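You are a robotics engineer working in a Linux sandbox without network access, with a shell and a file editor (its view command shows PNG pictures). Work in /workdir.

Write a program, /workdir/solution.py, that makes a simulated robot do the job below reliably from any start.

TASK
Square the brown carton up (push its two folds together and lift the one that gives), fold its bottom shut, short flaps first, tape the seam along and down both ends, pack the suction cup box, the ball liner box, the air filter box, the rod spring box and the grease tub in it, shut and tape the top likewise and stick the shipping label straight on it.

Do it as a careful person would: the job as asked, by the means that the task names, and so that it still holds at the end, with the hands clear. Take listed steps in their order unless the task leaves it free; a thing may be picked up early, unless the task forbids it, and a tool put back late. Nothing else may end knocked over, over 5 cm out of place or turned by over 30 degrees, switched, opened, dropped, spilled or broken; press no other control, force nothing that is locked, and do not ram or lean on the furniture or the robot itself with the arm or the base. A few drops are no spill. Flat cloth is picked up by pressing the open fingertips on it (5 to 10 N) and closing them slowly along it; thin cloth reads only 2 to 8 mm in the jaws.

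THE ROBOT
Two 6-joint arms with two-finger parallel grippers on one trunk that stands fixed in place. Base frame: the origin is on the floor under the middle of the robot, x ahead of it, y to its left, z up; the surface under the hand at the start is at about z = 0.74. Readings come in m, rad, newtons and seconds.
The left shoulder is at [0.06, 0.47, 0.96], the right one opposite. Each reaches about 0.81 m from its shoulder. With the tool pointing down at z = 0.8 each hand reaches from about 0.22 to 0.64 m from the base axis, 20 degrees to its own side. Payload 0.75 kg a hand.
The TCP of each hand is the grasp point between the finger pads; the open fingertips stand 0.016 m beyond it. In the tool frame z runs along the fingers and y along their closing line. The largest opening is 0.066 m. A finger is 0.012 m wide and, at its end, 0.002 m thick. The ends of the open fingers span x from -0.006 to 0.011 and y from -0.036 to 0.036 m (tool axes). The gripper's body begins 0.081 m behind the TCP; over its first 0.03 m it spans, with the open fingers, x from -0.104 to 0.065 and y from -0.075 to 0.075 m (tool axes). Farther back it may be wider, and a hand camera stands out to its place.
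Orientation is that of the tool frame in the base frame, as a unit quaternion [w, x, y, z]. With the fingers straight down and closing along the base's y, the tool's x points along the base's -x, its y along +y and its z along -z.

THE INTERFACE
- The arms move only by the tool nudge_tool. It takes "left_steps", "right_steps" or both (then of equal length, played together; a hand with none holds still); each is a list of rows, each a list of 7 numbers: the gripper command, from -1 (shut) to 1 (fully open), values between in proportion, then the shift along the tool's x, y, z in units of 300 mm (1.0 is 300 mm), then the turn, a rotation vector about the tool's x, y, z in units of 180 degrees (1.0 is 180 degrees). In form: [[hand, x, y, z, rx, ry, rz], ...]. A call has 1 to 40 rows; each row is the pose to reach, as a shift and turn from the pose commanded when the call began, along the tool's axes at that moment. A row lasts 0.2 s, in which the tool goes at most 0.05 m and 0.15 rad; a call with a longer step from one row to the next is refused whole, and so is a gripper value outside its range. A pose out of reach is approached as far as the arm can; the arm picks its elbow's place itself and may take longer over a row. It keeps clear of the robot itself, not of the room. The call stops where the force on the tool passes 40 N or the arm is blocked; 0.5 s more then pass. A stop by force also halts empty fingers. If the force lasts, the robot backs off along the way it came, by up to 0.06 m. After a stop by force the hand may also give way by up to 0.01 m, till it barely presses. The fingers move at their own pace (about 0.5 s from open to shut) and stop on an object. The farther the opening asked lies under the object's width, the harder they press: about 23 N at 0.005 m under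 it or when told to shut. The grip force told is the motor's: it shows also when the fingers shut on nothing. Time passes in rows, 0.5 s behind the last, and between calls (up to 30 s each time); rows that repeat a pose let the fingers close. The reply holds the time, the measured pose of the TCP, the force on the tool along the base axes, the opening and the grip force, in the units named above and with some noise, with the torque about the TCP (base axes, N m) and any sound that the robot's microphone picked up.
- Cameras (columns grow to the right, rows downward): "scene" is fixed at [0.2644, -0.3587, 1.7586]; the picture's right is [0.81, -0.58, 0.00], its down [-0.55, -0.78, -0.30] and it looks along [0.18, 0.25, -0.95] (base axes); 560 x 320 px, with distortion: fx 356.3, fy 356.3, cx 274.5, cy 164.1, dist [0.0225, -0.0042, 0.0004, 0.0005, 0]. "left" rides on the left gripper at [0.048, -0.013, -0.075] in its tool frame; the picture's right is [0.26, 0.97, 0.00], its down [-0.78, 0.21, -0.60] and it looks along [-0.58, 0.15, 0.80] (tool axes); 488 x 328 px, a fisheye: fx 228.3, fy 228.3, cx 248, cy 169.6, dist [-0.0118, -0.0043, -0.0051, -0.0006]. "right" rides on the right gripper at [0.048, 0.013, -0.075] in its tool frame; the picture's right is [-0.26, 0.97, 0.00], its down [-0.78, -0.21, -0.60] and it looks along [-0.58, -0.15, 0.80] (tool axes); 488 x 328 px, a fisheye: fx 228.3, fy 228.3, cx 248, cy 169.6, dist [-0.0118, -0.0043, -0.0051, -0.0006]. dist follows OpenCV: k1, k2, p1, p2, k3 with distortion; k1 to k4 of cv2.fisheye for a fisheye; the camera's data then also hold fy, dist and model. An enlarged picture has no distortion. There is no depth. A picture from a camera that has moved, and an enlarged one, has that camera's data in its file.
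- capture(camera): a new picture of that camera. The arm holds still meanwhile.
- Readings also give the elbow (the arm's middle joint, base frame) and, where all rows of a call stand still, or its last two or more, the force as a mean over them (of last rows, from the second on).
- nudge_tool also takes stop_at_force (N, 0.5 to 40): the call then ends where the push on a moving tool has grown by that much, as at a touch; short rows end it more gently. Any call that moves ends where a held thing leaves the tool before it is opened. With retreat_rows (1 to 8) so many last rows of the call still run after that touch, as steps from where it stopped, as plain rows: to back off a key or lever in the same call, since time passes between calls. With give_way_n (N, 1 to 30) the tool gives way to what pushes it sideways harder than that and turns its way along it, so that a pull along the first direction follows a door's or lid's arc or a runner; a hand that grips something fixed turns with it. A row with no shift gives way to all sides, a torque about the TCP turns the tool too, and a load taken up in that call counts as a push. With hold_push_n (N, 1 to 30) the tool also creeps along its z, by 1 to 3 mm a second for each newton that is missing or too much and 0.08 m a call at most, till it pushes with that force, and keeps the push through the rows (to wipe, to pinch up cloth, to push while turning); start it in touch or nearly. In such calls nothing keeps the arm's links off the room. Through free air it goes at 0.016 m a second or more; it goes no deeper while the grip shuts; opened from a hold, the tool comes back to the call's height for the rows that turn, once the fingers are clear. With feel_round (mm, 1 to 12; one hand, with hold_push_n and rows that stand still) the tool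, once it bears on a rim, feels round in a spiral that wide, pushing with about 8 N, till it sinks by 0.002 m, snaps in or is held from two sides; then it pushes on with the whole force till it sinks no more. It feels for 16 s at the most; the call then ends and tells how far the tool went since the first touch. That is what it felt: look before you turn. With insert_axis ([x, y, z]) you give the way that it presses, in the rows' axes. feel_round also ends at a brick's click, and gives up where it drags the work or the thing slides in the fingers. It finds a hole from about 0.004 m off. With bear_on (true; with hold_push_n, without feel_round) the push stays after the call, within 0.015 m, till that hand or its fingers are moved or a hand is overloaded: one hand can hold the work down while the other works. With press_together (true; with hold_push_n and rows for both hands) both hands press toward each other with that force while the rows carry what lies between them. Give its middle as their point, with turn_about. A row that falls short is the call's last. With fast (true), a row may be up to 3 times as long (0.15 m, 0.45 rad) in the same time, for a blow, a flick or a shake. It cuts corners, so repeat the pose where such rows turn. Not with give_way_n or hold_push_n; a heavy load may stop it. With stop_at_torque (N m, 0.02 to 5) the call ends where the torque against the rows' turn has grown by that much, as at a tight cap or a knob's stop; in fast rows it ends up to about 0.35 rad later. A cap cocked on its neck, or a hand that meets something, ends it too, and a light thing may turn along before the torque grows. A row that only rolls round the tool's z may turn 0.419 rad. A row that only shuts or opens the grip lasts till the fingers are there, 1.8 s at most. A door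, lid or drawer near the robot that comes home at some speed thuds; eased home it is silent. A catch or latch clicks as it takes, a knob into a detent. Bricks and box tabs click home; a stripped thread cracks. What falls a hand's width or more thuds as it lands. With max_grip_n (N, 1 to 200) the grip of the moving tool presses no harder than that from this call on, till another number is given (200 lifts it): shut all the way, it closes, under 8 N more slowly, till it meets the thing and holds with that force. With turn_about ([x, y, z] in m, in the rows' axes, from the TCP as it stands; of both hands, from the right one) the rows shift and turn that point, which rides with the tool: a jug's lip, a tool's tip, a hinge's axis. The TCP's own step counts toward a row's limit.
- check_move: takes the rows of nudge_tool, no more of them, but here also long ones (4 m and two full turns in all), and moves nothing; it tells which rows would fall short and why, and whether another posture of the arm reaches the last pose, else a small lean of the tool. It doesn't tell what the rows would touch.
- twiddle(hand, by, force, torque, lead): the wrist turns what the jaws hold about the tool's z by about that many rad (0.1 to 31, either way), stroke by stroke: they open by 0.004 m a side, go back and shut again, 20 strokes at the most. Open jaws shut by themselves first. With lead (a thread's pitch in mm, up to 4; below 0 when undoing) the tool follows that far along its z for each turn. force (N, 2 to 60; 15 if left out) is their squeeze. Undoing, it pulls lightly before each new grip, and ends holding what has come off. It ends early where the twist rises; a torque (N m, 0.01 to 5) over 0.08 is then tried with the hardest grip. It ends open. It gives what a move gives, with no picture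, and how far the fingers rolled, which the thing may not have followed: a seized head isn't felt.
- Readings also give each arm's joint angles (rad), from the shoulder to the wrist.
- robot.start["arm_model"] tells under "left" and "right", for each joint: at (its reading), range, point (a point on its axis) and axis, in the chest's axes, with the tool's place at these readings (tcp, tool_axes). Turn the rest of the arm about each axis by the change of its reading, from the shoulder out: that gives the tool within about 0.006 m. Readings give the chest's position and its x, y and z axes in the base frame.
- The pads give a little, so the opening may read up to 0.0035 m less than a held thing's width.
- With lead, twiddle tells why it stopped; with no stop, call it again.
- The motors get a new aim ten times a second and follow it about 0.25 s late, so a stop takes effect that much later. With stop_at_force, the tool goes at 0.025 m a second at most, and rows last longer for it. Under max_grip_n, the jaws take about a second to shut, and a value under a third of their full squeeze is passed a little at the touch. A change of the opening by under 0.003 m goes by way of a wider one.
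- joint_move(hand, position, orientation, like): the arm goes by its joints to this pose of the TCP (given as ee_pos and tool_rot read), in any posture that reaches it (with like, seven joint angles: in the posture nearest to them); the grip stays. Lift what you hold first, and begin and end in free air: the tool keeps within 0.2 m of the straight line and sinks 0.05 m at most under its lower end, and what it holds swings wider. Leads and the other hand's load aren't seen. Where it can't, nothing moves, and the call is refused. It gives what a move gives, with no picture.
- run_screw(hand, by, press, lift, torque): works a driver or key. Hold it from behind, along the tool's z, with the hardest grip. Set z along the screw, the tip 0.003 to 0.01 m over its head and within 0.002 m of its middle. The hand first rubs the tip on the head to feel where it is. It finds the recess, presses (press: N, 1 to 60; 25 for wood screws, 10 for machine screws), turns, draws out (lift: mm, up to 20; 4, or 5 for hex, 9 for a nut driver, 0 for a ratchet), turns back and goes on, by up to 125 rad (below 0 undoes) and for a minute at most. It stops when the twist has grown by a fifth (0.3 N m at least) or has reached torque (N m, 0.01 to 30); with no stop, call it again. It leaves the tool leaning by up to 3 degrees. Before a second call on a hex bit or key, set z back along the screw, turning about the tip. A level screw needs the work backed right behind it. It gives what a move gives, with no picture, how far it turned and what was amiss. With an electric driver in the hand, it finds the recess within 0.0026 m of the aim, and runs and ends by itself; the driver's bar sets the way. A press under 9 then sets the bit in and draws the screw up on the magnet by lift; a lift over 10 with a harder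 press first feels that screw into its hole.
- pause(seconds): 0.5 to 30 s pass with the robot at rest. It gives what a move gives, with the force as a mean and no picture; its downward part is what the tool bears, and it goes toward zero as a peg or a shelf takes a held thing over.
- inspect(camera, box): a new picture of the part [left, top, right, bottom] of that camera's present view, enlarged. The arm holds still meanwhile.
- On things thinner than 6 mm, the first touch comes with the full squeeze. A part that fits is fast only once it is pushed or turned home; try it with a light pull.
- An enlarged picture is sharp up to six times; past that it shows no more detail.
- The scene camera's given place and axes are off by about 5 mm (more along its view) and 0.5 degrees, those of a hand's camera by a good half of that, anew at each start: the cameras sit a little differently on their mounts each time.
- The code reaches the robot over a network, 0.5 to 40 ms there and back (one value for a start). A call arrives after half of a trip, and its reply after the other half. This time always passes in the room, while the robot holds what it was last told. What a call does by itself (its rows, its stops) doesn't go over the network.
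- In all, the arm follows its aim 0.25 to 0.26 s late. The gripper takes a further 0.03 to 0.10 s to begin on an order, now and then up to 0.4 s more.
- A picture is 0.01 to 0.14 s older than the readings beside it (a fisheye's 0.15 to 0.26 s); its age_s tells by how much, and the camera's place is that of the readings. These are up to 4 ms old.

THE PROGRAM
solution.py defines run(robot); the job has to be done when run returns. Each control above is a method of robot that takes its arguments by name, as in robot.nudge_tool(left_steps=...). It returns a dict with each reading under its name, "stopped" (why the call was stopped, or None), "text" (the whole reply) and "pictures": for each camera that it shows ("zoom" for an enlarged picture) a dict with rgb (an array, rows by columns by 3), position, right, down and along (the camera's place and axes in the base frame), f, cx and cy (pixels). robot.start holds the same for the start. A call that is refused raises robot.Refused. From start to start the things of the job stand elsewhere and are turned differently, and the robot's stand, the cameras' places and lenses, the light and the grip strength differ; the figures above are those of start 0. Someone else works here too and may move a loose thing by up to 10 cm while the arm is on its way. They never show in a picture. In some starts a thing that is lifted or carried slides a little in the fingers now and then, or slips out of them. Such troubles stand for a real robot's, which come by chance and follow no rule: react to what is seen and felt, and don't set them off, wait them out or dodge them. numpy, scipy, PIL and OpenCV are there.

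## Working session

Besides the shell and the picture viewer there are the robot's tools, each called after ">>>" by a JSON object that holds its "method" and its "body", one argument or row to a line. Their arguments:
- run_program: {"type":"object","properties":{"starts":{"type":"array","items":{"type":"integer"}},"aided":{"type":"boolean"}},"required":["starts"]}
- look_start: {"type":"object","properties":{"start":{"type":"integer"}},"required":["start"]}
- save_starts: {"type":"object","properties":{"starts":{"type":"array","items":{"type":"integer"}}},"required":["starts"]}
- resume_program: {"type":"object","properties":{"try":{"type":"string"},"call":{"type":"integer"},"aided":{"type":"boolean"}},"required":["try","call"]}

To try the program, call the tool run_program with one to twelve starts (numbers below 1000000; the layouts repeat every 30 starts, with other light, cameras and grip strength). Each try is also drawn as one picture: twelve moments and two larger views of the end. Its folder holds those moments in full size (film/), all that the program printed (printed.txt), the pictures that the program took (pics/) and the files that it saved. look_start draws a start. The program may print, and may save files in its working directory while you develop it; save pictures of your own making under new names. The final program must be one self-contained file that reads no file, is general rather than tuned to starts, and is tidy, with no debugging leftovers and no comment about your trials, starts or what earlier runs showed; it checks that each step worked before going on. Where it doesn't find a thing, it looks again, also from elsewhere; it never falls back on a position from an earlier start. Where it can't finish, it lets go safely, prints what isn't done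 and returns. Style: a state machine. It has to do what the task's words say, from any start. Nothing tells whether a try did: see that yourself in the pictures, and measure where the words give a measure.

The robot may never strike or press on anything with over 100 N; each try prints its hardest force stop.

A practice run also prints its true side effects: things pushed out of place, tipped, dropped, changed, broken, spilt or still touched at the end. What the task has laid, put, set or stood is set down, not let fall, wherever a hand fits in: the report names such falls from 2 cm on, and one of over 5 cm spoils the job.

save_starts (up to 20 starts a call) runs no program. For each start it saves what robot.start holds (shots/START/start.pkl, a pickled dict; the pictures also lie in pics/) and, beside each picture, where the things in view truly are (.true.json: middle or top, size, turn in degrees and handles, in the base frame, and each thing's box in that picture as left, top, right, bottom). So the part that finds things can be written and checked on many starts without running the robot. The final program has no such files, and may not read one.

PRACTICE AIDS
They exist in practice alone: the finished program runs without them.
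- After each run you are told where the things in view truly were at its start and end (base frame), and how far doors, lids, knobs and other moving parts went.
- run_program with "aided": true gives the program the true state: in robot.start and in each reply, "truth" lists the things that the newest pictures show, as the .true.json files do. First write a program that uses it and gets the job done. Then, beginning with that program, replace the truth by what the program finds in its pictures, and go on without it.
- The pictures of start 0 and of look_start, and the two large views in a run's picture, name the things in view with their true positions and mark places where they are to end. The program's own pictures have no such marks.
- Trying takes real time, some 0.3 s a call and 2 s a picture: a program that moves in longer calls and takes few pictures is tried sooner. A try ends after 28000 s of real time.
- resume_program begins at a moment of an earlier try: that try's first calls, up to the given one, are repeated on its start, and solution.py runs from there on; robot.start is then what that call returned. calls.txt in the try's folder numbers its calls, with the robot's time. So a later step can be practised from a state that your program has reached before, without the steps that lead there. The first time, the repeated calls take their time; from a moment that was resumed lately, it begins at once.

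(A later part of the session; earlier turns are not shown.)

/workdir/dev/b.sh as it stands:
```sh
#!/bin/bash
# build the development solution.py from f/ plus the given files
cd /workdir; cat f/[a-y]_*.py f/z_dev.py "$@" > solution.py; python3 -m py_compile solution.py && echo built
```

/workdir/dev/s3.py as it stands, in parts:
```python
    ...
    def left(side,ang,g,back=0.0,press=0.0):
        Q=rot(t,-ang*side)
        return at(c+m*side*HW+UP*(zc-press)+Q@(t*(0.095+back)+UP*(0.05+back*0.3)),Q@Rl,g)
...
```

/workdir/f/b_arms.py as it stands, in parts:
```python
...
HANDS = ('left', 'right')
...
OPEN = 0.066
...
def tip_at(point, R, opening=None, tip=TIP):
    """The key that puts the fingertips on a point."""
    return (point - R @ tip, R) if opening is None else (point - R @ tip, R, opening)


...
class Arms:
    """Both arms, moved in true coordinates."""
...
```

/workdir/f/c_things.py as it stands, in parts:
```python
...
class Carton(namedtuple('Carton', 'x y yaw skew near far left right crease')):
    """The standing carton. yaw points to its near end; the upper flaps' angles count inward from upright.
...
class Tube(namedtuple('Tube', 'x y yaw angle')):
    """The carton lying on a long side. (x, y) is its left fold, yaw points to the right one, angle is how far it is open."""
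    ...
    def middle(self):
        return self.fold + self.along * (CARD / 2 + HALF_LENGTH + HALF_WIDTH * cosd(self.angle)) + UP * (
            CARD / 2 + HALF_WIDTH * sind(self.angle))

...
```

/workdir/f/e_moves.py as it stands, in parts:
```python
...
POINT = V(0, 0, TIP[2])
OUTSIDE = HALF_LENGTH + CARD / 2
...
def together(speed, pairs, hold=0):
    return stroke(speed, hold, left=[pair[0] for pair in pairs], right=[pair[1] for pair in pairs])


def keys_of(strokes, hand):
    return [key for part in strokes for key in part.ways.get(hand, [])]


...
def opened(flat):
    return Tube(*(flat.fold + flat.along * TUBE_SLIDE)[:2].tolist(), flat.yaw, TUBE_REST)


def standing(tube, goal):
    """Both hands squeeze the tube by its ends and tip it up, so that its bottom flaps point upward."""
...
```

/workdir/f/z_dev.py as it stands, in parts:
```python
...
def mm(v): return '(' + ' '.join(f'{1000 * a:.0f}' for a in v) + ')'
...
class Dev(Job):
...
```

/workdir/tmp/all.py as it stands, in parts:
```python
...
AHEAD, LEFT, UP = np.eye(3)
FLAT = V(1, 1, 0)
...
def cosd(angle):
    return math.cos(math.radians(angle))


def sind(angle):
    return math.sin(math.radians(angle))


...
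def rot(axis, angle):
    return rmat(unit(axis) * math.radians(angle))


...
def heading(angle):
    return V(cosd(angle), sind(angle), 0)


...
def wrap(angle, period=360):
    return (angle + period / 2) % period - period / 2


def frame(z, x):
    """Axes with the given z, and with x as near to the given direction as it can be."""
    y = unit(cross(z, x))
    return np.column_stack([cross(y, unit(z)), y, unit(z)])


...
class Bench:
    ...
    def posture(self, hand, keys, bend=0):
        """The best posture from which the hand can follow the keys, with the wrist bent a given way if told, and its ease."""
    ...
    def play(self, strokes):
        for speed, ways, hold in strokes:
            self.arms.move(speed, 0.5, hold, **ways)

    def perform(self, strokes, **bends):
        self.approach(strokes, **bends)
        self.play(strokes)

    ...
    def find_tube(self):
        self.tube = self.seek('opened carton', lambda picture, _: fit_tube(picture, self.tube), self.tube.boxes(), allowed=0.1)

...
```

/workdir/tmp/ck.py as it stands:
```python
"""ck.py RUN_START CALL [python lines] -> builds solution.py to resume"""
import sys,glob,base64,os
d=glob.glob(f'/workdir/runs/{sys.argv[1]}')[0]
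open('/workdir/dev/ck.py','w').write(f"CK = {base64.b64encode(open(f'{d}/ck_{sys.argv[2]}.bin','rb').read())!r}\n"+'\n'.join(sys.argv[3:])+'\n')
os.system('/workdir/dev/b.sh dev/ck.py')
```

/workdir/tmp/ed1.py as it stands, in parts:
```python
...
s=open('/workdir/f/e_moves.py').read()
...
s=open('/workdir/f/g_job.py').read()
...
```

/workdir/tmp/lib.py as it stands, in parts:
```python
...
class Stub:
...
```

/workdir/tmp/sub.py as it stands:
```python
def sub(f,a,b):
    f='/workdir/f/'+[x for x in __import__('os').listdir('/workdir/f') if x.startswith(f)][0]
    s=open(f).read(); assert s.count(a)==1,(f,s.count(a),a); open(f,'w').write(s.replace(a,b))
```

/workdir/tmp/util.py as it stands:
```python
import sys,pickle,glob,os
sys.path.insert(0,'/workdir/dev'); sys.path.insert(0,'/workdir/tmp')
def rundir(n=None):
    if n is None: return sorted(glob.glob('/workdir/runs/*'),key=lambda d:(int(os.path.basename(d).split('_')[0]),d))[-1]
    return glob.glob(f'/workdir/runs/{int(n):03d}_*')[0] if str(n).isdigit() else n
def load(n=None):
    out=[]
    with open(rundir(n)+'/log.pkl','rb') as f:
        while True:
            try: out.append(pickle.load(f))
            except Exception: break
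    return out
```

```bash
cd /workdir; grep -v '^  [0-9]* s ' runs/068_start3/out.txt | cut -c1-250
```

```text
== 194 stand_up t=260 cpu=1
  196 SEE opened carton (378 -97) yaw -85.3 angle 82 ERR (2 4) -0.3 true lw83 lb-0 lt-0 bb0 rb-0 bw97 rw83 fb0 q 0.38 cpu 0.7
VARIANT 42 1 0
  202 m L (380 -81 822) lag(2 1 1) F(-3 5 4) w66 | R (399 -372 820) lag(-2 -1 -0) F(2 -2 2) w0 >> GUN(493 -443 769)15/0
      rw(396 -335 743)83 lw(378 -124 903)83 rt(443 -342 823)-0 lt(423 -109 823)-0 rb(350 -350 823)-0 lb(330 -117 823)-0 bw(397 -353 902)97
  203 m L (382 -101 823) lag(1 1 2) F(-3 6 2) w66 | R (399 -353 819) lag(-0 -1 -2) F(4 -1 -2) w0 
      rw(396 -335 743)83 lw(378 -124 903)83 rt(443 -342 823)-0 lt(423 -109 823)-0 rb(350 -350 823)-0 lb(330 -117 823)-0 bw(397 -353 902)97
  204 m L (383 -105 823) lag(2 2 3) F(-3 8 2) w66 | R (401 -351 820) lag(2 -4 -1) F(5 -4 -4) w0 
      rw(399 -334 743)84 lw(378 -123 903)84 lt(424 -108 823)-0 rt(447 -340 823)-0 rb(354 -350 823)-0 lb(331 -117 823)-0 bw(401 -352 902)96
  205 m L (384 -107 823) lag(3 3 2) F(-4 14 6) w66 | R (401 -350 820) lag(2 -5 -0) F(3 -7 -4) w0 >> C(351 -228 825)99
      lw(379 -119 903)85 rw(412 -336 746)85 rb(367 -350 825)-0 lt(424 -105 824)-0 lb(332 -119 824)-0 rt(460 -336 825)-0 bw(414 -347 905)95
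  206 m L (384 -108 824) lag(3 2 3) F(-5 13 4) w66 | R (401 -350 821) lag(2 -6 1) F(5 -9 -3) w0 >> C(349 -227 827)98
      rw(409 -337 751)84 lw(379 -120 903)84 rb(364 -350 831)-0 lt(424 -106 824)-0 lb(332 -119 824)-0 rt(457 -338 831)-0 bw(411 -347 911)96
  207 m L (370 -116 823) lag(-11 -6 2) F(-2 10 2) w66 | R (397 -338 823) lag(-2 7 2) F(5 -6 -4) w0 >> C(338 -202 850)103 lw60
      lw(370 -145 898)60 rw(411 -320 803)60 rb(371 -353 880)-0 lt(410 -112 821)-0 lb(319 -133 821)-0 rt(462 -332 880)-0 bw(421 -361 958)120 bb(346 -264 929)1
  208 m L (365 -120 852) lag(-16 -10 1) F(3 -5 -4) w66 | R (393 -332 863) lag(-6 13 2) F(-0 -2 -4) w0 >> C(331 -191 862)104 lw56
      lw(364 -137 901)56 rw(407 -313 830)56 rb(368 -342 908)-0 lt(404 -109 822)-0 lb(313 -131 824)-0 rt(458 -319 907)-0 bw(418 -344 986)124 bb(342 -252 946)1
  209 m L (364 -120 852) lag(-16 -10 1) F(2 -5 -4) w66 | R (392 -332 873) lag(-6 13 2) F(-2 -1 -4) w0 
      rw(409 -311 834)56 lw(364 -136 901)56 rb(369 -340 913)-0 lt(404 -108 822)-0 lb(313 -132 823)-0 rt(459 -316 912)-0 bw(418 -341 991)124 bb(342 -250 948)1
  210 m L (364 -120 853) lag(-16 -10 2) F(2 -3 -4) w66 | R (393 -332 842) lag(-5 12 1) F(2 -3 2) w0 >> C(330 -192 854)104
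      rw(405 -311 813)56 lw(364 -142 897)56 rb(365 -346 889)-0 lt(403 -108 821)-0 lb(312 -130 821)-0 rt(456 -324 889)-0 bw(415 -355 966)124 bb(340 -260 933)1
  211 m L (376 -83 819) lag(-2 -1 -2) F(4 -6 -5) w66 | R (400 -370 820) lag(-1 2 -0) F(-4 2 2) w0 >> C(336 -202 823)102 lw65
  212 m L (376 -73 901) lag(-1 -1 -0) F(2 -6 -3) w66 | R (401 -379 901) lag(-1 3 0) F(0 1 -3) w0 
      lw(369 -143 890)66 rw(404 -305 743)66 lt(407 -100 818)-0 rb(365 -348 816)-0 bw(417 -367 890)114 lb(316 -119 818)-0 rt(457 -328 816)-0 bb(344 -266 892)1
  213 SEE opened carton (366 -107) yaw -78.9 angle 82 ERR (10 -32) -0.9 true lw66 lt-0 rb-0 bw114 lb-0 rt-0 bb1 bt0 q 0.33 cpu 0.6
VARIANT 20 1 0
  220 m L (365 -90 822) lag(0 3 1) F(-2 4 4) w66 | R (418 -377 821) lag(-1 -1 1) F(-3 0 2) w0 
      lw(369 -143 890)66 lt(407 -100 818)-0 lb(316 -119 818)-0 rb(365 -348 816)-0 rt(457 -328 816)-0 bw(417 -367 890)114 ft(429 -182 742)0
  221 m L (372 -110 824) lag(3 2 3) F(-3 7 4) w66 | R (416 -361 820) lag(0 -4 -1) F(5 -4 -5) w0 >> C(342 -210 824)104 lw62
      lw(375 -161 885)62 rb(377 -361 815)-0 lt(411 -112 815)-0 lb(320 -134 815)-0 rt(468 -338 815)-0 bw(431 -384 887)118 bb(354 -285 888)1
  222 m L (374 -115 824) lag(4 2 3) F(-3 8 4) w66 | R (415 -355 820) lag(1 -3 -0) F(5 -4 -4) w0 >> C(346 -211 833)106 lw59
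      lw(379 -163 887)59 rb(389 -364 834)-0 lt(413 -114 816)-0 lb(323 -141 816)-0 rt(478 -337 834)-0 bw(443 -383 907)121 bb(362 -287 899)1
  223 m L (373 -119 825) lag(3 0 4) F(-2 8 3) w66 | R (414 -350 821) lag(0 -0 1) F(4 -5 -4) w0 >> C(344 -210 840)106 lw56
      lw(377 -164 889)56 rb(387 -365 849)-0 lt(412 -117 817)-0 lb(322 -144 817)-0 rt(477 -339 849)-0 bw(441 -383 923)124 bb(360 -288 907)1
  224 m L (366 -123 826) lag(-3 -4 4) F(-3 5 3) w66 | R (411 -343 821) lag(-3 7 1) F(5 -4 -4) w0 >> C(337 -207 846)107 lw52
      lw(371 -168 888)52 rb(384 -365 864)-0 lt(406 -120 817)-0 lb(316 -148 817)-0 rt(473 -338 864)-0 bw(438 -383 937)128 bb(356 -290 915)1
  225 m L (361 -128 827) lag(-9 -8 6) F(-3 9 2) w66 | R (409 -339 822) lag(-4 11 1) F(3 -2 -4) w0 >> C(332 -208 850)109 lw50
      lw(366 -171 889)50 rb(385 -366 873)-0 lt(399 -122 817)-0 lb(311 -153 817)-0 rt(473 -335 873)-0 bw(440 -381 947)130 bb(355 -292 919)1
  226 m L (358 -127 852) lag(-11 -8 1) F(3 -5 -5) w66 | R (408 -336 860) lag(-5 14 0) F(4 -2 -4) w0 >> C(329 -207 860)110 lw58
      lw(354 -145 901)58 rb(379 -351 907)-0 lt(393 -114 822)-0 lb(305 -146 822)-0 rt(467 -319 907)-0 bw(428 -346 986)122 bb(343 -262 945)1 ft(429 -203 784)0
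  227 m L (358 -127 853) lag(-11 -8 2) F(3 -4 -4) w66 | R (407 -336 871) lag(-6 14 1) F(5 -1 -5) w0 
      lw(354 -144 901)58 rb(378 -349 911)-0 lt(393 -115 823)-0 lb(305 -146 823)-0 rt(466 -318 911)-0 bw(425 -344 991)122 bb(342 -260 948)1 ft(429 -203 786)0
  228 m L (358 -127 853) lag(-11 -8 2) F(3 -4 -5) w66 | R (409 -336 842) lag(-4 13 2) F(-0 -1 1) w0 >> C(328 -204 851)110 lw55
      lw(358 -154 895)55 rb(382 -355 881)-0 lt(392 -112 820)-0 lb(304 -144 820)-0 rt(469 -323 881)-0 bw(434 -362 957)125 bb(348 -275 927)1 ft(425 -192 773)0
  229 m L (362 -94 817) lag(-2 -1 -4) F(2 -5 -5) w66 | R (418 -375 820) lag(-1 1 -1) F(-4 2 2) w0 >> C(332 -213 823)109 lw62
  230 m L (361 -83 898) lag(-2 -1 -2) F(2 -4 -3) w66 | R (421 -385 899) lag(0 1 -1) F(-0 1 -4) w0 >> lw65
      lw(359 -154 889)65 lt(391 -106 817)-0 rb(378 -357 815)-0 bw(433 -372 888)115 lb(303 -136 817)-0 rt(467 -326 815)-0 bb(348 -280 890)1
  233 SEE opened carton (352 -119) yaw -72.3 angle 82 ERR (14 -33) -1.3 true rb-0 bw115 rt-0 bb1 bt0 fb0 q 0.34 cpu 0.6
VARIANT 30 1 0.066
  237 m L (348 -104 823) lag(-1 -0 2) F(-2 5 3) w66 | R (435 -382 822) lag(-1 -2 1) F(1 0 2) w66 
      lw(359 -154 889)65 lt(391 -106 817)-0 lb(303 -136 817)-0 rb(378 -357 815)-0 rt(467 -326 815)-0 bw(433 -372 888)115 ft(422 -182 742)0
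  238 m L (357 -123 825) lag(2 0 4) F(-2 8 6) w66 | R (431 -366 819) lag(1 -5 -1) F(6 -2 -4) w66 >> C(345 -226 824)114 lw62
      lw(369 -170 886)62 rb(405 -367 815)-0 lt(397 -116 816)-0 lb(311 -154 816)-0 rt(491 -330 815)-0 bw(462 -381 887)118 bb(369 -296 888)1
  239 m L (358 -128 825) lag(1 0 4) F(-4 9 4) w66 | R (429 -361 820) lag(1 -5 -0) F(4 -3 -4) w66 >> C(344 -224 833)114 lw57
      lw(371 -175 885)57 rb(407 -371 834)-0 lt(398 -121 815)-0 lb(313 -159 815)-0 rt(493 -333 834)-0 bw(464 -385 905)123 bb(372 -300 897)1
  240 m L (359 -130 825) lag(1 -0 4) F(-3 8 4) w66 | R (427 -354 821) lag(-0 1 1) F(4 -3 -3) w66 >> C(343 -220 841)115 lw53
      lw(372 -177 885)53 rb(410 -371 851)-0 lt(399 -122 815)-0 lb(314 -161 815)-0 rt(495 -332 851)-0 bw(467 -383 922)127 bb(374 -301 906)1
  241 m L (357 -132 826) lag(-0 -2 5) F(-1 5 3) w66 | R (425 -347 822) lag(-3 7 1) F(4 -3 -4) w66 >> C(340 -218 846)115
      lw(370 -177 887)51 rb(410 -370 863)0 lt(397 -123 816)-0 lb(312 -163 816)-0 bw(466 -380 935)129 rt(494 -330 863)-0 bb(372 -300 913)1
  242 m L (355 -134 827) lag(-2 -4 6) F(-2 4 2) w66 | R (422 -342 822) lag(-5 13 1) F(4 -2 -4) w66 >> C(337 -216 850)116 lw49
      lw(368 -177 887)49 rb(409 -368 873)0 lt(394 -124 816)-0 lb(310 -165 816)-0 bw(465 -377 946)131 rt(493 -327 873)-0 bb(371 -299 918)1
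  243 m L (352 -134 851) lag(-5 -4 -0) F(3 -6 -5) w66 | R (420 -340 861) lag(-7 15 1) F(5 -2 -3) w66 >> C(330 -210 858)114 lw54
      lw(357 -160 897)54 rb(394 -357 898)0 lt(389 -118 821)-0 lb(304 -156 822)-0 rt(479 -319 897)-0 bw(446 -357 974)126 bb(355 -278 938)1 ft(428 -197 780)0
  244 m L (351 -134 852) lag(-6 -4 1) F(3 -5 -5) w66 | R (420 -340 871) lag(-7 15 0) F(2 -1 -3) w66 
      lw(355 -158 898)54 rb(391 -355 904)0 lt(389 -119 821)-0 lb(303 -156 821)-0 rt(477 -318 904)-0 bw(442 -354 982)126 bb(352 -275 942)1 ft(428 -198 784)0
  245 m L (351 -134 853) lag(-6 -4 1) F(1 -3 -4) w66 | R (420 -340 841) lag(-7 15 1) F(-0 -2 2) w66 >> C(331 -213 853)114
      lw(356 -160 896)55 rb(395 -360 884)0 lt(388 -117 820)-0 lb(303 -155 820)-0 rt(480 -322 884)-0 bw(447 -362 961)125 bb(355 -281 930)1
  246 m L (346 -106 819) lag(-3 -1 -2) F(2 -7 -4) w66 | R (435 -379 821) lag(-0 2 1) F(-5 1 2) w66 >> C(339 -228 823)115 lw66
  247 m L (345 -95 899) lag(-1 -1 -2) F(2 -6 -4) w66 | R (437 -388 900) lag(-2 2 -0) F(0 0 -3) w66 
      lw(357 -161 891)67 lt(386 -112 818)-0 rb(399 -363 817)0 lb(301 -151 818)-0 bw(454 -370 891)113 bb(360 -287 893)1 rt(484 -324 817)-0
The carton is packed, taped and labelled.
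== 247 end t=357 cpu=5
TRUE (array([ 0.339, -0.228,  0.823]), 115.0, 'lw67 lt-0 lb-0 bw113 bb1 bt0 ft0')
```

```bash
cd /workdir; cat > dev/x3.py <<'EOF'
def show(s):
    T = s.arms.robot.now
    print('     ', ' '.join(f"{n.split()[2][0]}{n.split()[3][0]}{mm(t['pivot'])}{t['now']:.0f}" for n, t in sorted(T.items()) if n.startswith('brown carton ') and 'pivot' in t and n.split()[2][0] + n.split()[3][0] in ('rw', 'lw')))
    return T['brown carton right wall']['pivot'][2] - 0.743
def probe(s):
    for cone, flip, opening, lturn in ((30, 1, OPEN, -45), (42, -1, 0, -45), (12, 1, 0, -45), (42, 1, 0, 0)):
        s.find_tube(); tube = s.tube
        def both(z, gap, push=0, rz=0):
            along, keys = tube.along, []
            centre = tube.middle * FLAT + UP * z
            for inward, turn, c, o, f, dz in ((along, lturn, 30, OPEN, 1, 0), (-along, -13, cone, opening, flip, rz)):
                side = rot(-along, turn) @ UP
                R = frame(inward * cosd(c) - side * sind(c), -side * f)
                keys.append((*tip_at(centre + UP * dz - inward * (OUTSIDE + gap), R, o, POINT), inward * push))
            return keys
        low = tube.middle[2] + (0.045 if flip < 0 else 0.02 if cone < 20 else 0)
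        print('VARIANT', cone, flip, opening, lturn)
        try:
            s.perform([together(0.1, [both(low + 0.1, 0.035), both(low, 0.025)])], left=0, right=0); show(s)
        except Trouble as t: print(t); continue
        for gap, push in ((0, 0), (-0.002, 3), (-0.002, 5), (-0.002, 6), (-0.002, 7), (-0.002, 8), (-0.002, 10), (-0.002, 12), (-0.002, 12)):
            s.play([together(0.02, [both(low, gap, push)], 1)])
            if show(s) > 0.007: break
        s.play([together(0.06, [both(low, 0.025)]), together(0.1, [both(low + 0.1, 0.035)])]); show(s)
    return 'done'
Dev.stand_up = probe
EOF
python3 tmp/ck.py 067_start3 194 "$(cat dev/x3.py)"
```

```text
built
```

>>> {"method": "resume_program", "body": {
  "try": "067_start3",
  "call": 194,
  "aided": true
}}

```text
start 3: the program ran to its end; ended at 369 s after 77 calls; force stops 0; side effects: none; picture: runs/069_start3/film.png
truly, at the start (base frame, m): brown carton middle [0.375, -0.109, 0.742], turned -79.0 degrees; suction cup box middle [0.321, 0.086, 0.76], turned -106.0 degrees; brown carton inside top [0.332, -0.117, 0.823], turned -79.0 degrees; ball liner box middle [0.423, 0.174, 0.755], turned -121.0 degrees; air filter box middle [0.583, -0.013, 0.76], turned -66.0 degrees; rod spring box middle [0.436, 0.08, 0.754], turned -14.0 degrees; grease tub middle [0.582, -0.104, 0.759], turned 103.0 degrees; shipping label middle [0.659, 0.156, 0.815], turned -72.0 degrees; brown carton left bottom flap middle [0.283, -0.09, 0.748], turned to 0.0 degrees (shut 90.0, open 0.0); brown carton front bottom flap middle [0.286, -0.126, 0.742], turned to 0.0 degrees (shut 90.0, open 0.0); brown carton left wall middle [0.369, -0.074, 0.748], turned to 2.0 degrees (shut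 90.0, open 0.0); brown carton back bottom flap middle [0.315, -0.283, 0.751], turned to 0.0 degrees (shut 90.0, open 0.0); brown carton back wall middle [0.405, -0.266, 0.751], turned to 178.0 degrees (shut 90.0, open 0.0); brown carton left top flap middle [0.455, -0.058, 0.748], turned to 0.0 degrees (shut 90.0, open 0.0); brown carton front top flap middle [0.465, -0.092, 0.742], turned to 0.0 degrees (shut 90.0, open 0.0); brown carton back top flap middle [0.494, -0.249, 0.751], turned to 0.0 degrees (shut 90.0, open 0.0)
truly, at the end (base frame, m): brown carton middle [0.366, -0.203, 0.742], turned -82.0 degrees; suction cup box middle [0.529, 0.21, 0.76], turned 180.0 degrees; ball liner box middle [0.423, 0.174, 0.755], turned -121.0 degrees; air filter box middle [0.63, -0.269, 0.76], turned -30.0 degrees; rod spring box middle [0.329, 0.207, 0.754], turned 150.0 degrees; grease tub middle [0.652, -0.369, 0.759], turned 39.0 degrees; shipping label middle [0.659, 0.156, 0.815], turned -72.0 degrees; brown carton left wall middle [0.353, -0.113, 0.82], turned to 71.5 degrees (shut 90.0, open 0.0); brown carton right wall middle [0.386, -0.344, 0.819], turned to 71.5 degrees (shut 90.0, open 0.0); brown carton left bottom flap middle [0.267, -0.125, 0.82], turned to -0.0 degrees (shut 90.0, open 0.0); brown carton back wall middle [0.373, -0.253, 0.897], turned to 108.5 degrees (shut 90.0, open 0.0); brown carton left top flap middle [0.44, -0.1, 0.82], turned to -0.0 degrees (shut 90.0, open 0.0); brown carton right bottom flap middle [0.299, -0.356, 0.819], turned to -0.0 degrees (shut 90.0, open 0.0); brown carton right top flap middle [0.472, -0.332, 0.819], turned to -0.0 degrees (shut 90.0, open 0.0); brown carton back bottom flap middle [0.283, -0.266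, 0.897], turned to 0.1 degrees (shut 90.0, open 0.0); brown carton back top flap middle [0.463, -0.241, 0.897], turned to 0.1 degrees (shut 90.0, open 0.0)
truly, parts that move: brown carton left bottom flap turns from 90 (shut) to 0 (open) degrees: 0 at the start, 0 to 0 on the way, -0 at the end; brown carton front bottom flap turns from 90 (shut) to 0 (open) degrees: 0 at the start, 0 to 0.5 on the way, 0.5 at the end; brown carton left wall turns from 90 (shut) to 0 (open) degrees: 2 at the start, 2 to 91 on the way, 71.5 at the end; brown carton back bottom flap turns from 90 (shut) to 0 (open) degrees: 0 at the start, 0 to 0.1 on the way, 0.1 at the end; brown carton back wall turns from 90 (shut) to 0 (open) degrees: 178 at the start, 89 to 178 on the way, 108.5 at the end; brown carton left top flap turns from 90 (shut) to 0 (open) degrees: 0 at the start, 0 to 0 on the way, -0 at the end; brown carton front top flap turns from 90 (shut) to 0 (open) degrees: 0 at the start, 0 to 0.1 on the way, 0.1 at the end; brown carton back top flap turns from 90 (shut) to 0 (open) degrees: 0 at the start, 0 to 0.1 on the way, 0.1 at the end
```

```bash
cd /workdir; grep -v '^  [0-9]* s ' runs/069_start3/out.txt | sed 's/>>.*//' | cut -c1-200 | awk '/^      /{printf "%s\n", $0; next} {printf "\n%s", $0}' | grep -v '^$'
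```

```text
== 194 stand_up t=260 cpu=0
  196 SEE opened carton (378 -97) yaw -85.3 angle 82 ERR (2 4) -0.3 true lw83 lb-0 lt-0 bb0 rb-0 bw97 rw83 fb0 ft0 q 0.37 cpu 0.6
VARIANT 30 1 0.066 -45
  201 m L (380 -81 822) lag(2 1 1) F(-2 4 3) w66 | R (398 -371 820) lag(-3 -0 -0) F(-2 -1 2) w66       lw(378 -124 903)83 rw(396 -335 743)83
  202 m L (383 -106 823) lag(3 2 2) F(-5 11 6) w66 | R (401 -350 819) lag(2 -4 -1) F(5 -6 -3) w66       lw(378 -124 903)83 rw(398 -335 743)83
  203 m L (384 -106 823) lag(3 3 3) F(-3 11 6) w66 | R (401 -350 819) lag(2 -6 -1) F(4 -6 -4) w66       lw(379 -123 903)84 rw(398 -336 744)84
  204 m L (384 -106 824) lag(3 3 3) F(-4 14 4) w66 | R (400 -350 820) lag(1 -6 -0) F(4 -11 -3) w66       lw(379 -120 903)86 rw(398 -338 744)86
  205 m L (384 -106 823) lag(3 3 2) F(-4 14 5) w65 | R (400 -349 820) lag(0 -5 -0) F(2 -10 -4) w66       lw(378 -117 904)88 rw(397 -340 744)88
  206 m L (384 -107 823) lag(3 2 2) F(-4 15 6) w65 | R (399 -349 820) lag(0 -5 0) F(1 -11 -2) w66       lw(378 -115 904)89 rw(397 -342 743)89
  207 m L (384 -107 823) lag(4 3 2) F(-3 14 5) w66 | R (399 -349 820) lag(0 -5 0) F(2 -13 -4) w66       lw(378 -114 904)89 rw(397 -342 744)89
  208 m L (385 -106 823) lag(4 3 2) F(-4 17 4) w66 | R (399 -349 822) lag(0 -4 1) F(3 -14 -5) w66       lw(379 -113 904)90 rw(397 -342 745)90
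  209 m L (385 -106 823) lag(4 3 2) F(-4 22 7) w66 | R (399 -348 822) lag(0 -4 1) F(3 -17 -2) w66       lw(379 -113 904)90 rw(397 -343 745)90
  210 m L (385 -106 823) lag(4 3 2) F(-3 20 6) w66 | R (399 -348 822) lag(0 -4 1) F(3 -18 -2) w66       lw(379 -113 904)90 rw(397 -343 745)90
  211 m L (377 -83 820) lag(-2 -1 -1) F(3 -5 -4) w66 | R (399 -370 821) lag(-2 1 1) F(-3 2 3) w66 
  212 m L (376 -73 918) lag(-2 -0 -3) F(2 -4 -3) w66 | R (401 -379 920) lag(-1 2 -1) F(-1 1 -4) w66       lw(368 -125 903)83 rw(393 -335 743)83
  215 SEE opened carton (361 -99) yaw -83.1 angle 82 ERR (-3 4) -0.1 true rw83 rt-0 rb-0 bw97 bt0 bb0 ft0 fb0 q 0.40 cpu 0.6
VARIANT 42 -1 0 -45
  DECLINED 0.75 [-0.255 -0.508  2.075 -0.609  0.25   0.654] [-0.225 -0.963  2.056  0.88   1.339  0.778]
  223 m L (362 -83 867) lag(1 1 2) F(-3 6 1) w66 | R (394 -370 870) lag(1 -1 1) F(0 -1 2) w0       lw(368 -125 903)83 rw(393 -335 743)83
  224 m L (367 -107 867) lag(3 3 1) F(-5 13 4) w66 | R (394 -351 870) lag(3 -7 1) F(6 -6 -2) w0       lw(368 -115 904)88 rw(395 -338 743)88
  225 m L (369 -107 867) lag(4 4 1) F(-5 15 5) w65 | R (395 -351 870) lag(4 -8 1) F(6 -9 -2) w0       lw(369 -114 904)89 rw(396 -341 743)89
  226 m L (370 -107 867) lag(5 4 1) F(-5 18 7) w65 | R (395 -351 870) lag(4 -8 1) F(7 -12 -2) w0       lw(370 -114 904)90 rw(397 -342 744)90
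  227 m L (370 -107 867) lag(6 4 1) F(-5 18 6) w65 | R (395 -351 870) lag(4 -8 1) F(4 -12 -2) w0       lw(371 -114 904)90 rw(397 -343 744)90
  228 m L (370 -107 867) lag(6 4 1) F(-4 17 5) w65 | R (394 -351 870) lag(4 -8 1) F(4 -14 -2) w0       lw(371 -114 904)90 rw(396 -344 743)90
  229 m L (371 -107 867) lag(6 4 1) F(-6 19 4) w65 | R (394 -351 870) lag(3 -8 1) F(4 -13 -1) w0       lw(371 -113 904)91 rw(396 -344 744)91
  230 m L (371 -107 867) lag(6 4 1) F(-5 20 4) w65 | R (394 -351 870) lag(3 -8 1) F(4 -15 -1) w0       lw(371 -113 904)91 rw(396 -344 744)91
  231 m L (372 -107 867) lag(7 4 1) F(-5 23 5) w65 | R (394 -351 871) lag(3 -8 2) F(4 -17 -2) w0       lw(372 -113 904)91 rw(396 -345 744)91
  232 m L (372 -107 867) lag(7 4 1) F(-5 23 5) w65 | R (394 -351 871) lag(3 -8 2) F(5 -18 -2) w0       lw(372 -113 904)91 rw(396 -345 744)91
  233 m L (359 -85 864) lag(-2 -1 -2) F(3 -6 -4) w66 | R (392 -368 869) lag(-2 1 -0) F(-2 1 2) w0 
  234 m L (358 -75 964) lag(-2 -1 -2) F(0 0 -4) w66 | R (394 -378 969) lag(-1 1 -1) F(0 1 -3) w0       lw(363 -125 903)83 rw(389 -335 743)83
  237 SEE opened carton (357 -99) yaw -83.1 angle 82 ERR (-4 4) -0.1 true rw83 bw97 rt-0 rb-0 bt0 bb0 q 0.40 cpu 0.6
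VARIANT 12 1 0 -45
  243 m L (358 -82 840) lag(1 2 -1) F(-1 4 3) w66 | R (391 -372 841) lag(1 -1 1) F(-3 1 2) w0       lw(363 -125 903)83 rw(389 -335 743)83
  244 m L (362 -107 843) lag(2 2 2) F(-4 8 3) w66 | R (389 -350 841) lag(1 -4 1) F(4 -3 -4) w0       lw(363 -123 903)84 rw(390 -334 743)84
  245 m L (362 -109 843) lag(2 2 2) F(-5 17 6) w66 | R (390 -350 842) lag(3 -6 2) F(6 -8 -4) w0       lw(363 -122 903)85 rw(392 -336 743)85
  246 m L (362 -109 843) lag(2 2 2) F(-4 12 4) w66 | R (390 -349 842) lag(3 -5 2) F(3 -8 -3) w0       lw(362 -119 903)87 rw(392 -339 743)87
  247 m L (362 -109 843) lag(3 2 2) F(-4 15 5) w66 | R (390 -350 842) lag(3 -5 2) F(5 -9 -3) w0       lw(362 -119 904)88 rw(392 -340 743)88
  248 m L (362 -110 843) lag(2 2 2) F(-3 13 4) w66 | R (390 -350 842) lag(3 -5 2) F(4 -11 -2) w0       lw(362 -118 904)88 rw(392 -342 743)88
  249 m L (362 -110 843) lag(3 1 2) F(-4 17 5) w66 | R (390 -349 842) lag(3 -5 2) F(6 -12 -3) w0       lw(362 -118 904)89 rw(392 -342 744)89
  250 m L (362 -110 843) lag(3 1 2) F(-5 18 5) w66 | R (390 -349 842) lag(3 -5 2) F(7 -15 -4) w0       lw(362 -118 904)89 rw(392 -342 744)89
  251 m L (363 -110 843) lag(3 2 2) F(-4 18 5) w66 | R (390 -349 842) lag(2 -5 2) F(5 -15 -3) w0       lw(362 -117 904)89 rw(392 -343 744)89
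  252 m L (363 -110 843) lag(3 2 2) F(-3 20 4) w66 | R (390 -349 842) lag(2 -5 2) F(5 -15 -3) w0       lw(362 -117 904)89 rw(392 -343 744)89
  253 m L (356 -84 839) lag(-1 0 -2) F(2 -6 -4) w66 | R (389 -371 841) lag(-1 1 1) F(-3 1 3) w0 
  254 m L (353 -75 940) lag(-2 -1 -1) F(2 -3 -3) w66 | R (391 -380 939) lag(-0 1 -1) F(-0 0 -4) w0       lw(358 -129 903)83 rw(387 -338 743)83
  257 SEE opened carton (351 -103) yaw -81.9 angle 82 ERR (-4 4) 0.1 true rw83 rb-0 rt-0 bw97 bb0 bt0 fb0 ft0 q 0.41 cpu 0.5
VARIANT 42 1 0 0
  265 m L (351 -85 822) lag(2 3 2) F(-2 4 2) w66 | R (389 -376 822) lag(-1 -1 1) F(1 -0 1) w0       lw(358 -129 903)83 rw(387 -338 743)83
  266 m L (354 -112 822) lag(2 1 2) F(-4 9 3) w66 | R (388 -353 821) lag(2 -3 1) F(4 -4 -2) w0       lw(358 -127 903)83 rw(388 -336 744)83
  267 m L (354 -114 822) lag(2 1 1) F(-3 8 2) w66 | R (387 -351 821) lag(1 -3 1) F(4 -3 -4) w0       lw(359 -133 901)75 rw(388 -333 764)75
  268 m L (348 -89 818) lag(-1 -1 -2) F(4 -6 -3) w66 | R (389 -374 821) lag(-1 1 0) F(-4 2 1) w0 
  269 m L (345 -78 918) lag(-2 -0 -2) F(1 -1 -3) w66 | R (390 -383 919) lag(-1 2 -1) F(-0 2 -4) w0       lw(357 -139 895)72 rw(382 -317 743)72
The carton is packed, taped and labelled.
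== 269 end t=369 cpu=6
TRUE (array([ 0.416, -0.222,  0.819]), 7.352379359892382, 'lw72 rw72 lb-0 bw108 lt-0 rb-0 rt-0 bb0 bt0')
```

```bash
cd /workdir; cat tmp/fake.py; cat tmp/lib.py | head -30
```

```text
"""kinematic dry run with a perfect robot and perfect eyes: python3 tmp/fake.py START.."""
import sys,os
os.environ['OMP_NUM_THREADS']=os.environ['OPENBLAS_NUM_THREADS']='1'
from lib import *
import traceback
cv2.setNumThreads(1)
LAY=pickle.load(open('/workdir/tmp/LAY.pkl','rb'))
VERB=os.environ.get('V')
class Fake:
    class Refused(Exception): pass
    def __init__(s,n):
        s.start=pickle.load(open(f'/workdir/shots/{n}/start.pkl','rb')); s.r=dict(s.start,stopped=None,text='heard: rip, rip'); s.a={h:Arm(h,s.start) for h in HANDS}; s.t=0; s.worst={}
    def set(s,h,p,R,like=None):
        a=s.a[h]; a.told=(p,R); q=a.kin.nearest(p,R,a.angles if like is None else like)
        if q is None: s.note('unreach',h,-0.001); return
        q=q+SAG*a.kin.torques(q,s.job.arms[h].push); a.angles=q; p,R=a.kin.pose(q); p=p.copy(); p[2]+=max(0,0.74-(p+R@TIP)[2])
        s.r=dict(s.r); s.r[h+'_ee_pos']=p.tolist(); s.r[h+'_tool_rot']=np.roll(Rotation.from_matrix(R).as_quat(),1).tolist(); s.r[h+'_joint angles']=np.insert(q,2,0).tolist()
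    def note(s,what,h,g):
        k=(s.job.state+('T' if s.job.turned else ''),what,h[0]); s.worst[k]=min(s.worst.get(k,1),g)
    def watch(s,h):
        J=s.job; arm=J.arms[h]; q=s.a[h].angles; P=arm.points(q,max(arm.opening,0.05) if J.state in("pack","make_room") else None); o=OTHER[h]
        for nm,B in (('room',[b for b in J.room if b is not J.room[1]]),('arm',J.arms[o].boxes(s.a[o].angles)),('goods',list(J.goods.values())),('gun',placed(GUN_BOXES,*J.gun) if J.gun and J.state not in('take_gun','tape') else []),('feeder',placed([FEEDER],*J.label[:2]) if J.label else [])):
            if B and (g:=Solids(B).gap(P))<0.004 and not(nm=='goods' and J.state in('pack','make_room') and g>-0.008): s.note(nm,h,g)
        if arm.load and P[:,2].min()<TABLE+0.002 and J.state=='tape' and arm.goal[0][1]>-0.35: s.note('table',h,P[:,2].min()-TABLE)
        if abs(q[4])<0.12: s.note('singular',h,abs(q[4])/100)
    def joint_move(s,hand,position,orientation,like):
        s.set(hand,np.array(position),Rotation.from_quat(np.roll(orientation,-1)).as_matrix(),np.delete(like,2)); s.t+=2; return s.r
    def nudge_tool(s,**k):
        told={h:s.a[h].told for h in HANDS}; n=max(len(v) for v in k.values()); s.t+=0.2*n+0.5
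        for h,rows in k.items():
            d=np.diff(np.vstack([np.zeros(7),rows]),axis=0)
            if np.linalg.norm(d[:,1:4],axis=1).max()*0.3>0.05 or np.linalg.norm(d[:,4:],axis=1).max()*np.pi>0.15: s.note("longrow",h,0); print("LONG",s.job.state,h,len(rows),(np.linalg.norm(d[:,1:4],axis=1)*300).round(),(np.linalg.norm(d[:,4:],axis=1)*np.pi).round(2))
        for i in range(n):
            for h in HANDS:
                if h+'_steps' in k:
                    r=np.array(k[h+'_steps'][i]); p0,R0=told[h]; s.set(h,p0+R0@r[1:4]*0.3,R0@rmat(r[4:]*np.pi)); s.r[h+'_grip_width']=(r[0]+1)/2*OPEN
                    if i%3==2 or i==n-1: s.watch(h)
        return s.r
    def inspect(s,**k): s.t+=0.5; return {'pictures':{'zoom':s.start['pictures']['scene']}}
class Dry(Job):
    TRIES=1
    def shown(s,*a,**k): return s.view
    def seek(s,name,fit,boxes,free=HANDS,allowed=0.03):
        s.look(outline_of(boxes),0.03,free,allowed)
        if name=='flat carton': return s.tube or Tube(*s.L['flat'])
        if name=='opened carton': return s.tube
        if name=='carton': return s.carton
        if name=='tape gun': return s.gun or s.L['gun']
        if name=='label': x,y,w=s.L['label']; return Box(V(x,y,LABEL_Z),rotz(w),LABEL_HALF)
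        g=[g for g in GOODS if g.name==name][0]; return s.goods.get(g) or good_box(g,*s.L['goods'][name])
    def learn(s,*a): return 0
    def has_moved(s,*a): return False
    def check_held(s,*a): pass
    def check_gun(s): pass
    def let_go(s): pass
    def shift(s,good,hand,grasp,goal):
        s.log.append(f'{good.tint}:{hand[0]}{grasp.lean}/{grasp.roll}'); super().shift(good,hand,grasp,goal)
    def slide_flat(s):
        if s.flat_goal!=s.tube: s.log.append(f'slide{np.round((s.flat_goal.middle-s.tube.middle)[:2]*100).astype(int)}{s.flat_goal.yaw-s.tube.yaw:.0f}')
        return super().slide_flat()
STATES=['survey','show_fingers','touch_table','make_room','slide_flat','square_up','stand_up','fold_short','fold_long','take_gun','tape','turn_over','spread','pack','gather','take_label','lay_label']
def timed(name,f):
    def g(s):
        s.state=name; t=time.time()
        try: return f(s)
        finally: s.cpu[name]=s.cpu.get(name,0)+time.time()-t
    return g
for nm in STATES:
    if hasattr(Dry,nm): setattr(Dry,nm,timed(nm,getattr(Dry,nm)))
import lib
lib.fit_good=lambda *a:None
lib.fit_seat=lambda *a:DROOPED
def dry(n,state='survey'):
    L=LAY[n]; room=[Box(*b) for b in (LAY[4] if n in (12,14) else L)['room']]; left={7:0.28}.get(n,L['left'])
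    if n==7: room[:4]=[Box(*b) for b in LAY[6]['room'][:4]]
    lib.fit_room=lambda p:(L['near'],left,room)
    F=Fake(n); J=Dry(F); J.L=L; J.log=[]; J.cpu={}; F.job=J; J.state='x'
    print(f'--- {n}',end=' ',flush=True)
    try: J.run(state)
    except Exception: traceback.print_exc()
    print('   t',round(F.t),' '.join(J.log),'| cpu',{k:round(v) for k,v in J.cpu.items() if v>3}, round(sum(J.cpu.values())))
    if F.worst: print('   ',' '.join(f"{'.'.join(k)}={v*1000:.0f}" for k,v in F.worst.items()),flush=True)
    return J
if __name__=='__main__':
    for n in sys.argv[1:]: dry(int(n))
import sys,glob,time,pickle; sys.path.insert(0,'/workdir/tmp')
from util import load,rundir
exec(compile(''.join(open(f).read() for f in sorted(glob.glob('/workdir/f/[a-y]_*.py'))),'/workdir/tmp/all.py','exec'))
open('/workdir/tmp/all.py','w').write(''.join(open(f).read() for f in sorted(glob.glob('/workdir/f/[a-y]_*.py'))))
np.set_printoptions(precision=3,suppress=True,linewidth=200)
class Stub:
    def __init__(s,st): s.start=st
def draw(pic,P,col=(0,255,0),im=None):
    im=pic.data['rgb'][...,::-1].copy() if im is None else im
    for u,v in (pic.project(P) if P.shape[1]==3 else P): cv2.circle(im,(int(round(u)),int(round(v))),1,col,-1)
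    return im
def mont(ims,cols=3,size=(560,320)):
    ims=[cv2.resize(i,size) for i in ims]
    while len(ims)%cols: ims.append(ims[0]*0)
    cv2.imwrite('/workdir/tmp/a.png',np.vstack([np.hstack(ims[i:i+cols]) for i in range(0,len(ims),cols)]))
```

```bash
cd /workdir/tmp; cat > p2.py <<'EOF'
from sub import sub
sub('e_','''    def both(share, z, tilt, gap):
        along = heading(tube.yaw + share * wrap(goal.yaw + 180 - tube.yaw))
        centre = (tube.middle + share * (goal.centre - tube.middle)) * FLAT + UP * z
        keys = []
        for inward, turn, cone, opening in ((along, tilt, 30, OPEN), (-along, 0.3 * tilt, 42, 0)):
            side = rot(-along, turn) @ UP
            R = frame(inward * cosd(cone) - side * sind(cone), -side)
            keys.append(tip_at(centre - inward * (OUTSIDE + gap), R, opening, POINT))
        return keys
''','''    def both(share, z, tilt, gap=-0.004):
        along = heading(tube.yaw + share * wrap(goal.yaw + 180 - tube.yaw))
        centre = (tube.middle + share * (goal.centre - tube.middle)) * FLAT + UP * z
        keys = []
        for inward, turn, cone, opening in ((along, tilt, 30, OPEN), (-along, 0.15 * tilt - 12, 27, 0)):
            side = rot(-along, turn) @ UP
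            R = frame(inward * cosd(cone) - side * sind(cone), -side)
            keys.append((*tip_at(centre - inward * (OUTSIDE + gap), R, opening, POINT), inward * 8 * (gap < 0)))
        return keys
''')
sub('e_',"-45 + 90 * (share - 0.15) / 0.85, -0.01) for","-45 + 90 * (share - 0.15) / 0.85) for")
sub('e_',"together(0.03, [both(0, low, -45, -0.01)], 1),","together(0.03, [both(0, low, -45, 0), both(0, low, -45)], 1),")
sub('e_',"together(0.03, [both(1, high, 45, -0.01)], 1), together(0.04, [both(1, high, 45, 0.025)]),","together(0.03, [both(1, high, 45)], 1), together(0.04, [both(1, high, 45, 0), both(1, high, 45, 0.025)]),")
EOF
python3 p2.py; cat > t4.py <<'EOF'
from lib import *
st=pickle.load(open('/workdir/shots/0/start.pkl','rb'))
B=Bench.__new__(Bench); B.arms=Arms(Stub(st)); print(B.arms.left.kin.limits)
goal=Carton(0.41,-0.115,102,0,0,0,0,0,Carton.ON_FLAPS)
for yaw in (-100,-90,-80,-70):
  print(yaw)
  for x in (0.3,0.35,0.4,0.45):
    print('  ',x,' '.join('%5.2f/%5.2f'%tuple(B.posture(h,keys_of(standing(opened(Tube(x,y,yaw,2)),goal),h))[1] for h in HANDS) for y in (0.1,0.05,0,-0.05,-0.1)))
EOF
python3 t4.py; python3 - <<'EOF'
import pickle
L=pickle.load(open('/workdir/tmp/LAY.pkl','rb'))
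import numpy as np
for n in range(30):
    l=L[n]; print(n,round(l['near'],2),round(l['left'],2),'flat',np.round(l['flat'][:3],2).tolist(),'label',np.round(l['label'],2).tolist(),'gun',np.round(l['gun'][0][:2],2).tolist(), round(np.degrees(np.arctan2(l['gun'][1][1,0],l['gun'][1][0,0]))))
EOF
```

```text
[[-3.054  3.054]
 [-1.815  1.222]
 [ 0.035  3.107]
 [-3.054  3.054]
 [-1.833  2.199]
 [-3.054  3.054]]
-100
   0.3  0.34/ 0.08  0.30/ 0.12  0.24/ 0.18  0.16/ 0.28  0.09/ 0.26
   0.35  0.37/ 0.24  0.31/ 0.28  0.25/ 0.32  0.18/ 0.37  0.08/ 0.29
   0.4  0.39/ 0.37  0.33/ 0.37  0.27/ 0.37  0.16/ 0.37 -1.00/ 0.32
   0.45  0.38/ 0.37  0.30/ 0.37  0.19/ 0.37  0.06/ 0.37 -1.00/ 0.34
-90
   0.3  0.26/ 0.37  0.21/ 0.37  0.17/ 0.37  0.09/ 0.31 -0.00/ 0.22
   0.35  0.29/ 0.37  0.23/ 0.37  0.16/ 0.37  0.08/ 0.32 -0.02/ 0.23
   0.4  0.30/ 0.37  0.23/ 0.37  0.16/ 0.37  0.09/ 0.32 -1.00/ 0.23
   0.45  0.31/ 0.37  0.24/ 0.37  0.17/ 0.37  0.04/ 0.32 -1.00/ 0.22
-80
   0.3  0.19/ 0.37  0.14/ 0.37  0.09/ 0.32  0.04/ 0.23 -1.00/ 0.14
   0.35  0.21/ 0.37  0.16/ 0.37  0.10/ 0.31  0.02/ 0.22 -1.00/ 0.12
   0.4  0.23/ 0.37  0.15/ 0.37  0.08/ 0.28 -0.01/ 0.13 -1.00/ 0.13
   0.45  0.22/ 0.30  0.14/ 0.27  0.07/ 0.26 -0.08/ 0.25 -1.00/ 0.26
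-70
   0.3  0.14/ 0.37  0.08/ 0.29  0.03/ 0.20 -1.00/ 0.06 -1.00/ 0.05
   0.35  0.14/ 0.26  0.08/ 0.22  0.03/ 0.20 -1.00/ 0.18 -1.00/ 0.17
   0.4  0.15/ 0.26  0.10/ 0.25  0.04/ 0.23 -1.00/ 0.20 -1.00/ 0.15
   0.45  0.15/ 0.09  0.07/ 0.08 -0.01/ 0.05 -1.00/ 0.00 -1.00/-1.00
0 0.22 0.23 flat [0.34, -0.07, -77.0] label [0.62, 0.08, 14.0] gun [0.62, -0.5] 25
1 0.21 0.24 flat [0.29, -0.03, -73.0] label [0.64, 0.09, 25.0] gun [0.63, -0.58] -4
2 0.33 0.29 flat [0.47, 0.01, -87.0] label [0.69, 0.14, 0.0] gun [0.69, -0.5] 11
3 0.27 0.27 flat [0.35, 0.01, -79.0] label [0.66, 0.16, 18.0] gun [0.64, -0.47] 15
4 0.22 0.23 flat [0.3, -0.06, -73.0] label [0.61, 0.14, -8.0] gun [0.57, -0.52] 20
5 0.22 0.24 flat [0.36, -0.03, -86.0] label [0.64, 0.11, 4.0] gun [0.65, -0.51] 9
6 0.28 0.27 flat [0.46, 0.02, -90.0] label [0.64, 0.14, 0.0] gun [0.65, -0.52] 11
7 0.28 0.2 flat [0.41, 0.02, -92.0] label [0.62, 0.2, -5.0] gun [0.6, -0.5] 11
8 0.26 0.27 flat [0.36, 0.01, -67.0] label [0.65, 0.13, 4.0] gun [0.68, -0.42] 24
9 0.22 0.28 flat [0.41, 0.02, -90.0] label [0.59, 0.14, 0.0] gun [0.59, -0.52] 11
10 0.27 0.29 flat [0.44, 0.01, -93.0] label [0.66, 0.18, -4.0] gun [0.7, -0.5] 5
11 0.25 0.28 flat [0.45, 0.02, -83.0] label [0.67, 0.12, 20.0] gun [0.64, -0.44] 24
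12 0.21 0.24 flat [0.4, -0.06, -92.0] label [0.63, 0.12, 26.0] gun [0.64, -0.55] 8
13 0.27 0.24 flat [0.35, -0.07, -72.0] label [0.65, 0.09, -18.0] gun [0.67, -0.54] 7
14 0.21 0.24 flat [0.36, -0.08, -69.0] label [0.6, 0.07, 3.0] gun [0.58, -0.53] 18
15 0.21 0.23 flat [0.41, -0.03, -103.0] label [0.62, 0.13, 15.0] gun [0.59, -0.56] 5
16 0.27 0.28 flat [0.55, -0.04, -124.0] label [0.64, 0.15, -2.0] gun [0.63, -0.51] 1
17 0.28 0.3 flat [0.45, -0.01, -80.0] label [0.69, 0.14, -22.0] gun [0.68, -0.52] -3
18 0.27 0.29 flat [0.46, 0.0, -88.0] label [0.66, 0.15, 23.0] gun [0.66, -0.52] 16
19 0.22 0.28 flat [0.41, 0.02, -90.0] label [0.59, 0.14, 0.0] gun [0.58, -0.52] 10
20 0.27 0.29 flat [0.49, 0.05, -85.0] label [0.64, 0.14, -7.0] gun [0.65, -0.48] 2
21 0.22 0.31 flat [0.46, -0.01, -85.0] label [0.63, 0.12, -23.0] gun [0.58, -0.52] -8
22 0.27 0.28 flat [0.37, -0.02, -74.0] label [0.62, 0.11, 9.0] gun [0.66, -0.45] 28
23 0.22 0.22 flat [0.35, -0.08, -62.0] label [0.62, 0.06, 24.0] gun [0.65, -0.57] 17
24 0.29 0.09 flat [0.34, -0.23, -55.0] label [0.64, -0.06, 20.0] gun [0.73, -0.75] 5
25 0.28 0.23 flat [0.46, -0.03, -90.0] label [0.64, 0.09, 0.0] gun [0.65, -0.53] 8
26 0.26 0.24 flat [0.47, -0.04, -93.0] label [0.64, 0.13, 7.0] gun [0.65, -0.55] 2
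27 0.21 0.24 flat [0.43, 0.0, -74.0] label [0.6, 0.13, 7.0] gun [0.61, -0.48] 23
28 0.27 0.28 flat [0.37, 0.01, -77.0] label [0.66, 0.15, -36.0] gun [0.64, -0.46] 15
29 0.28 0.28 flat [0.49, 0.02, -91.0] label [0.67, 0.11, 25.0] gun [0.64, -0.49] 8
```

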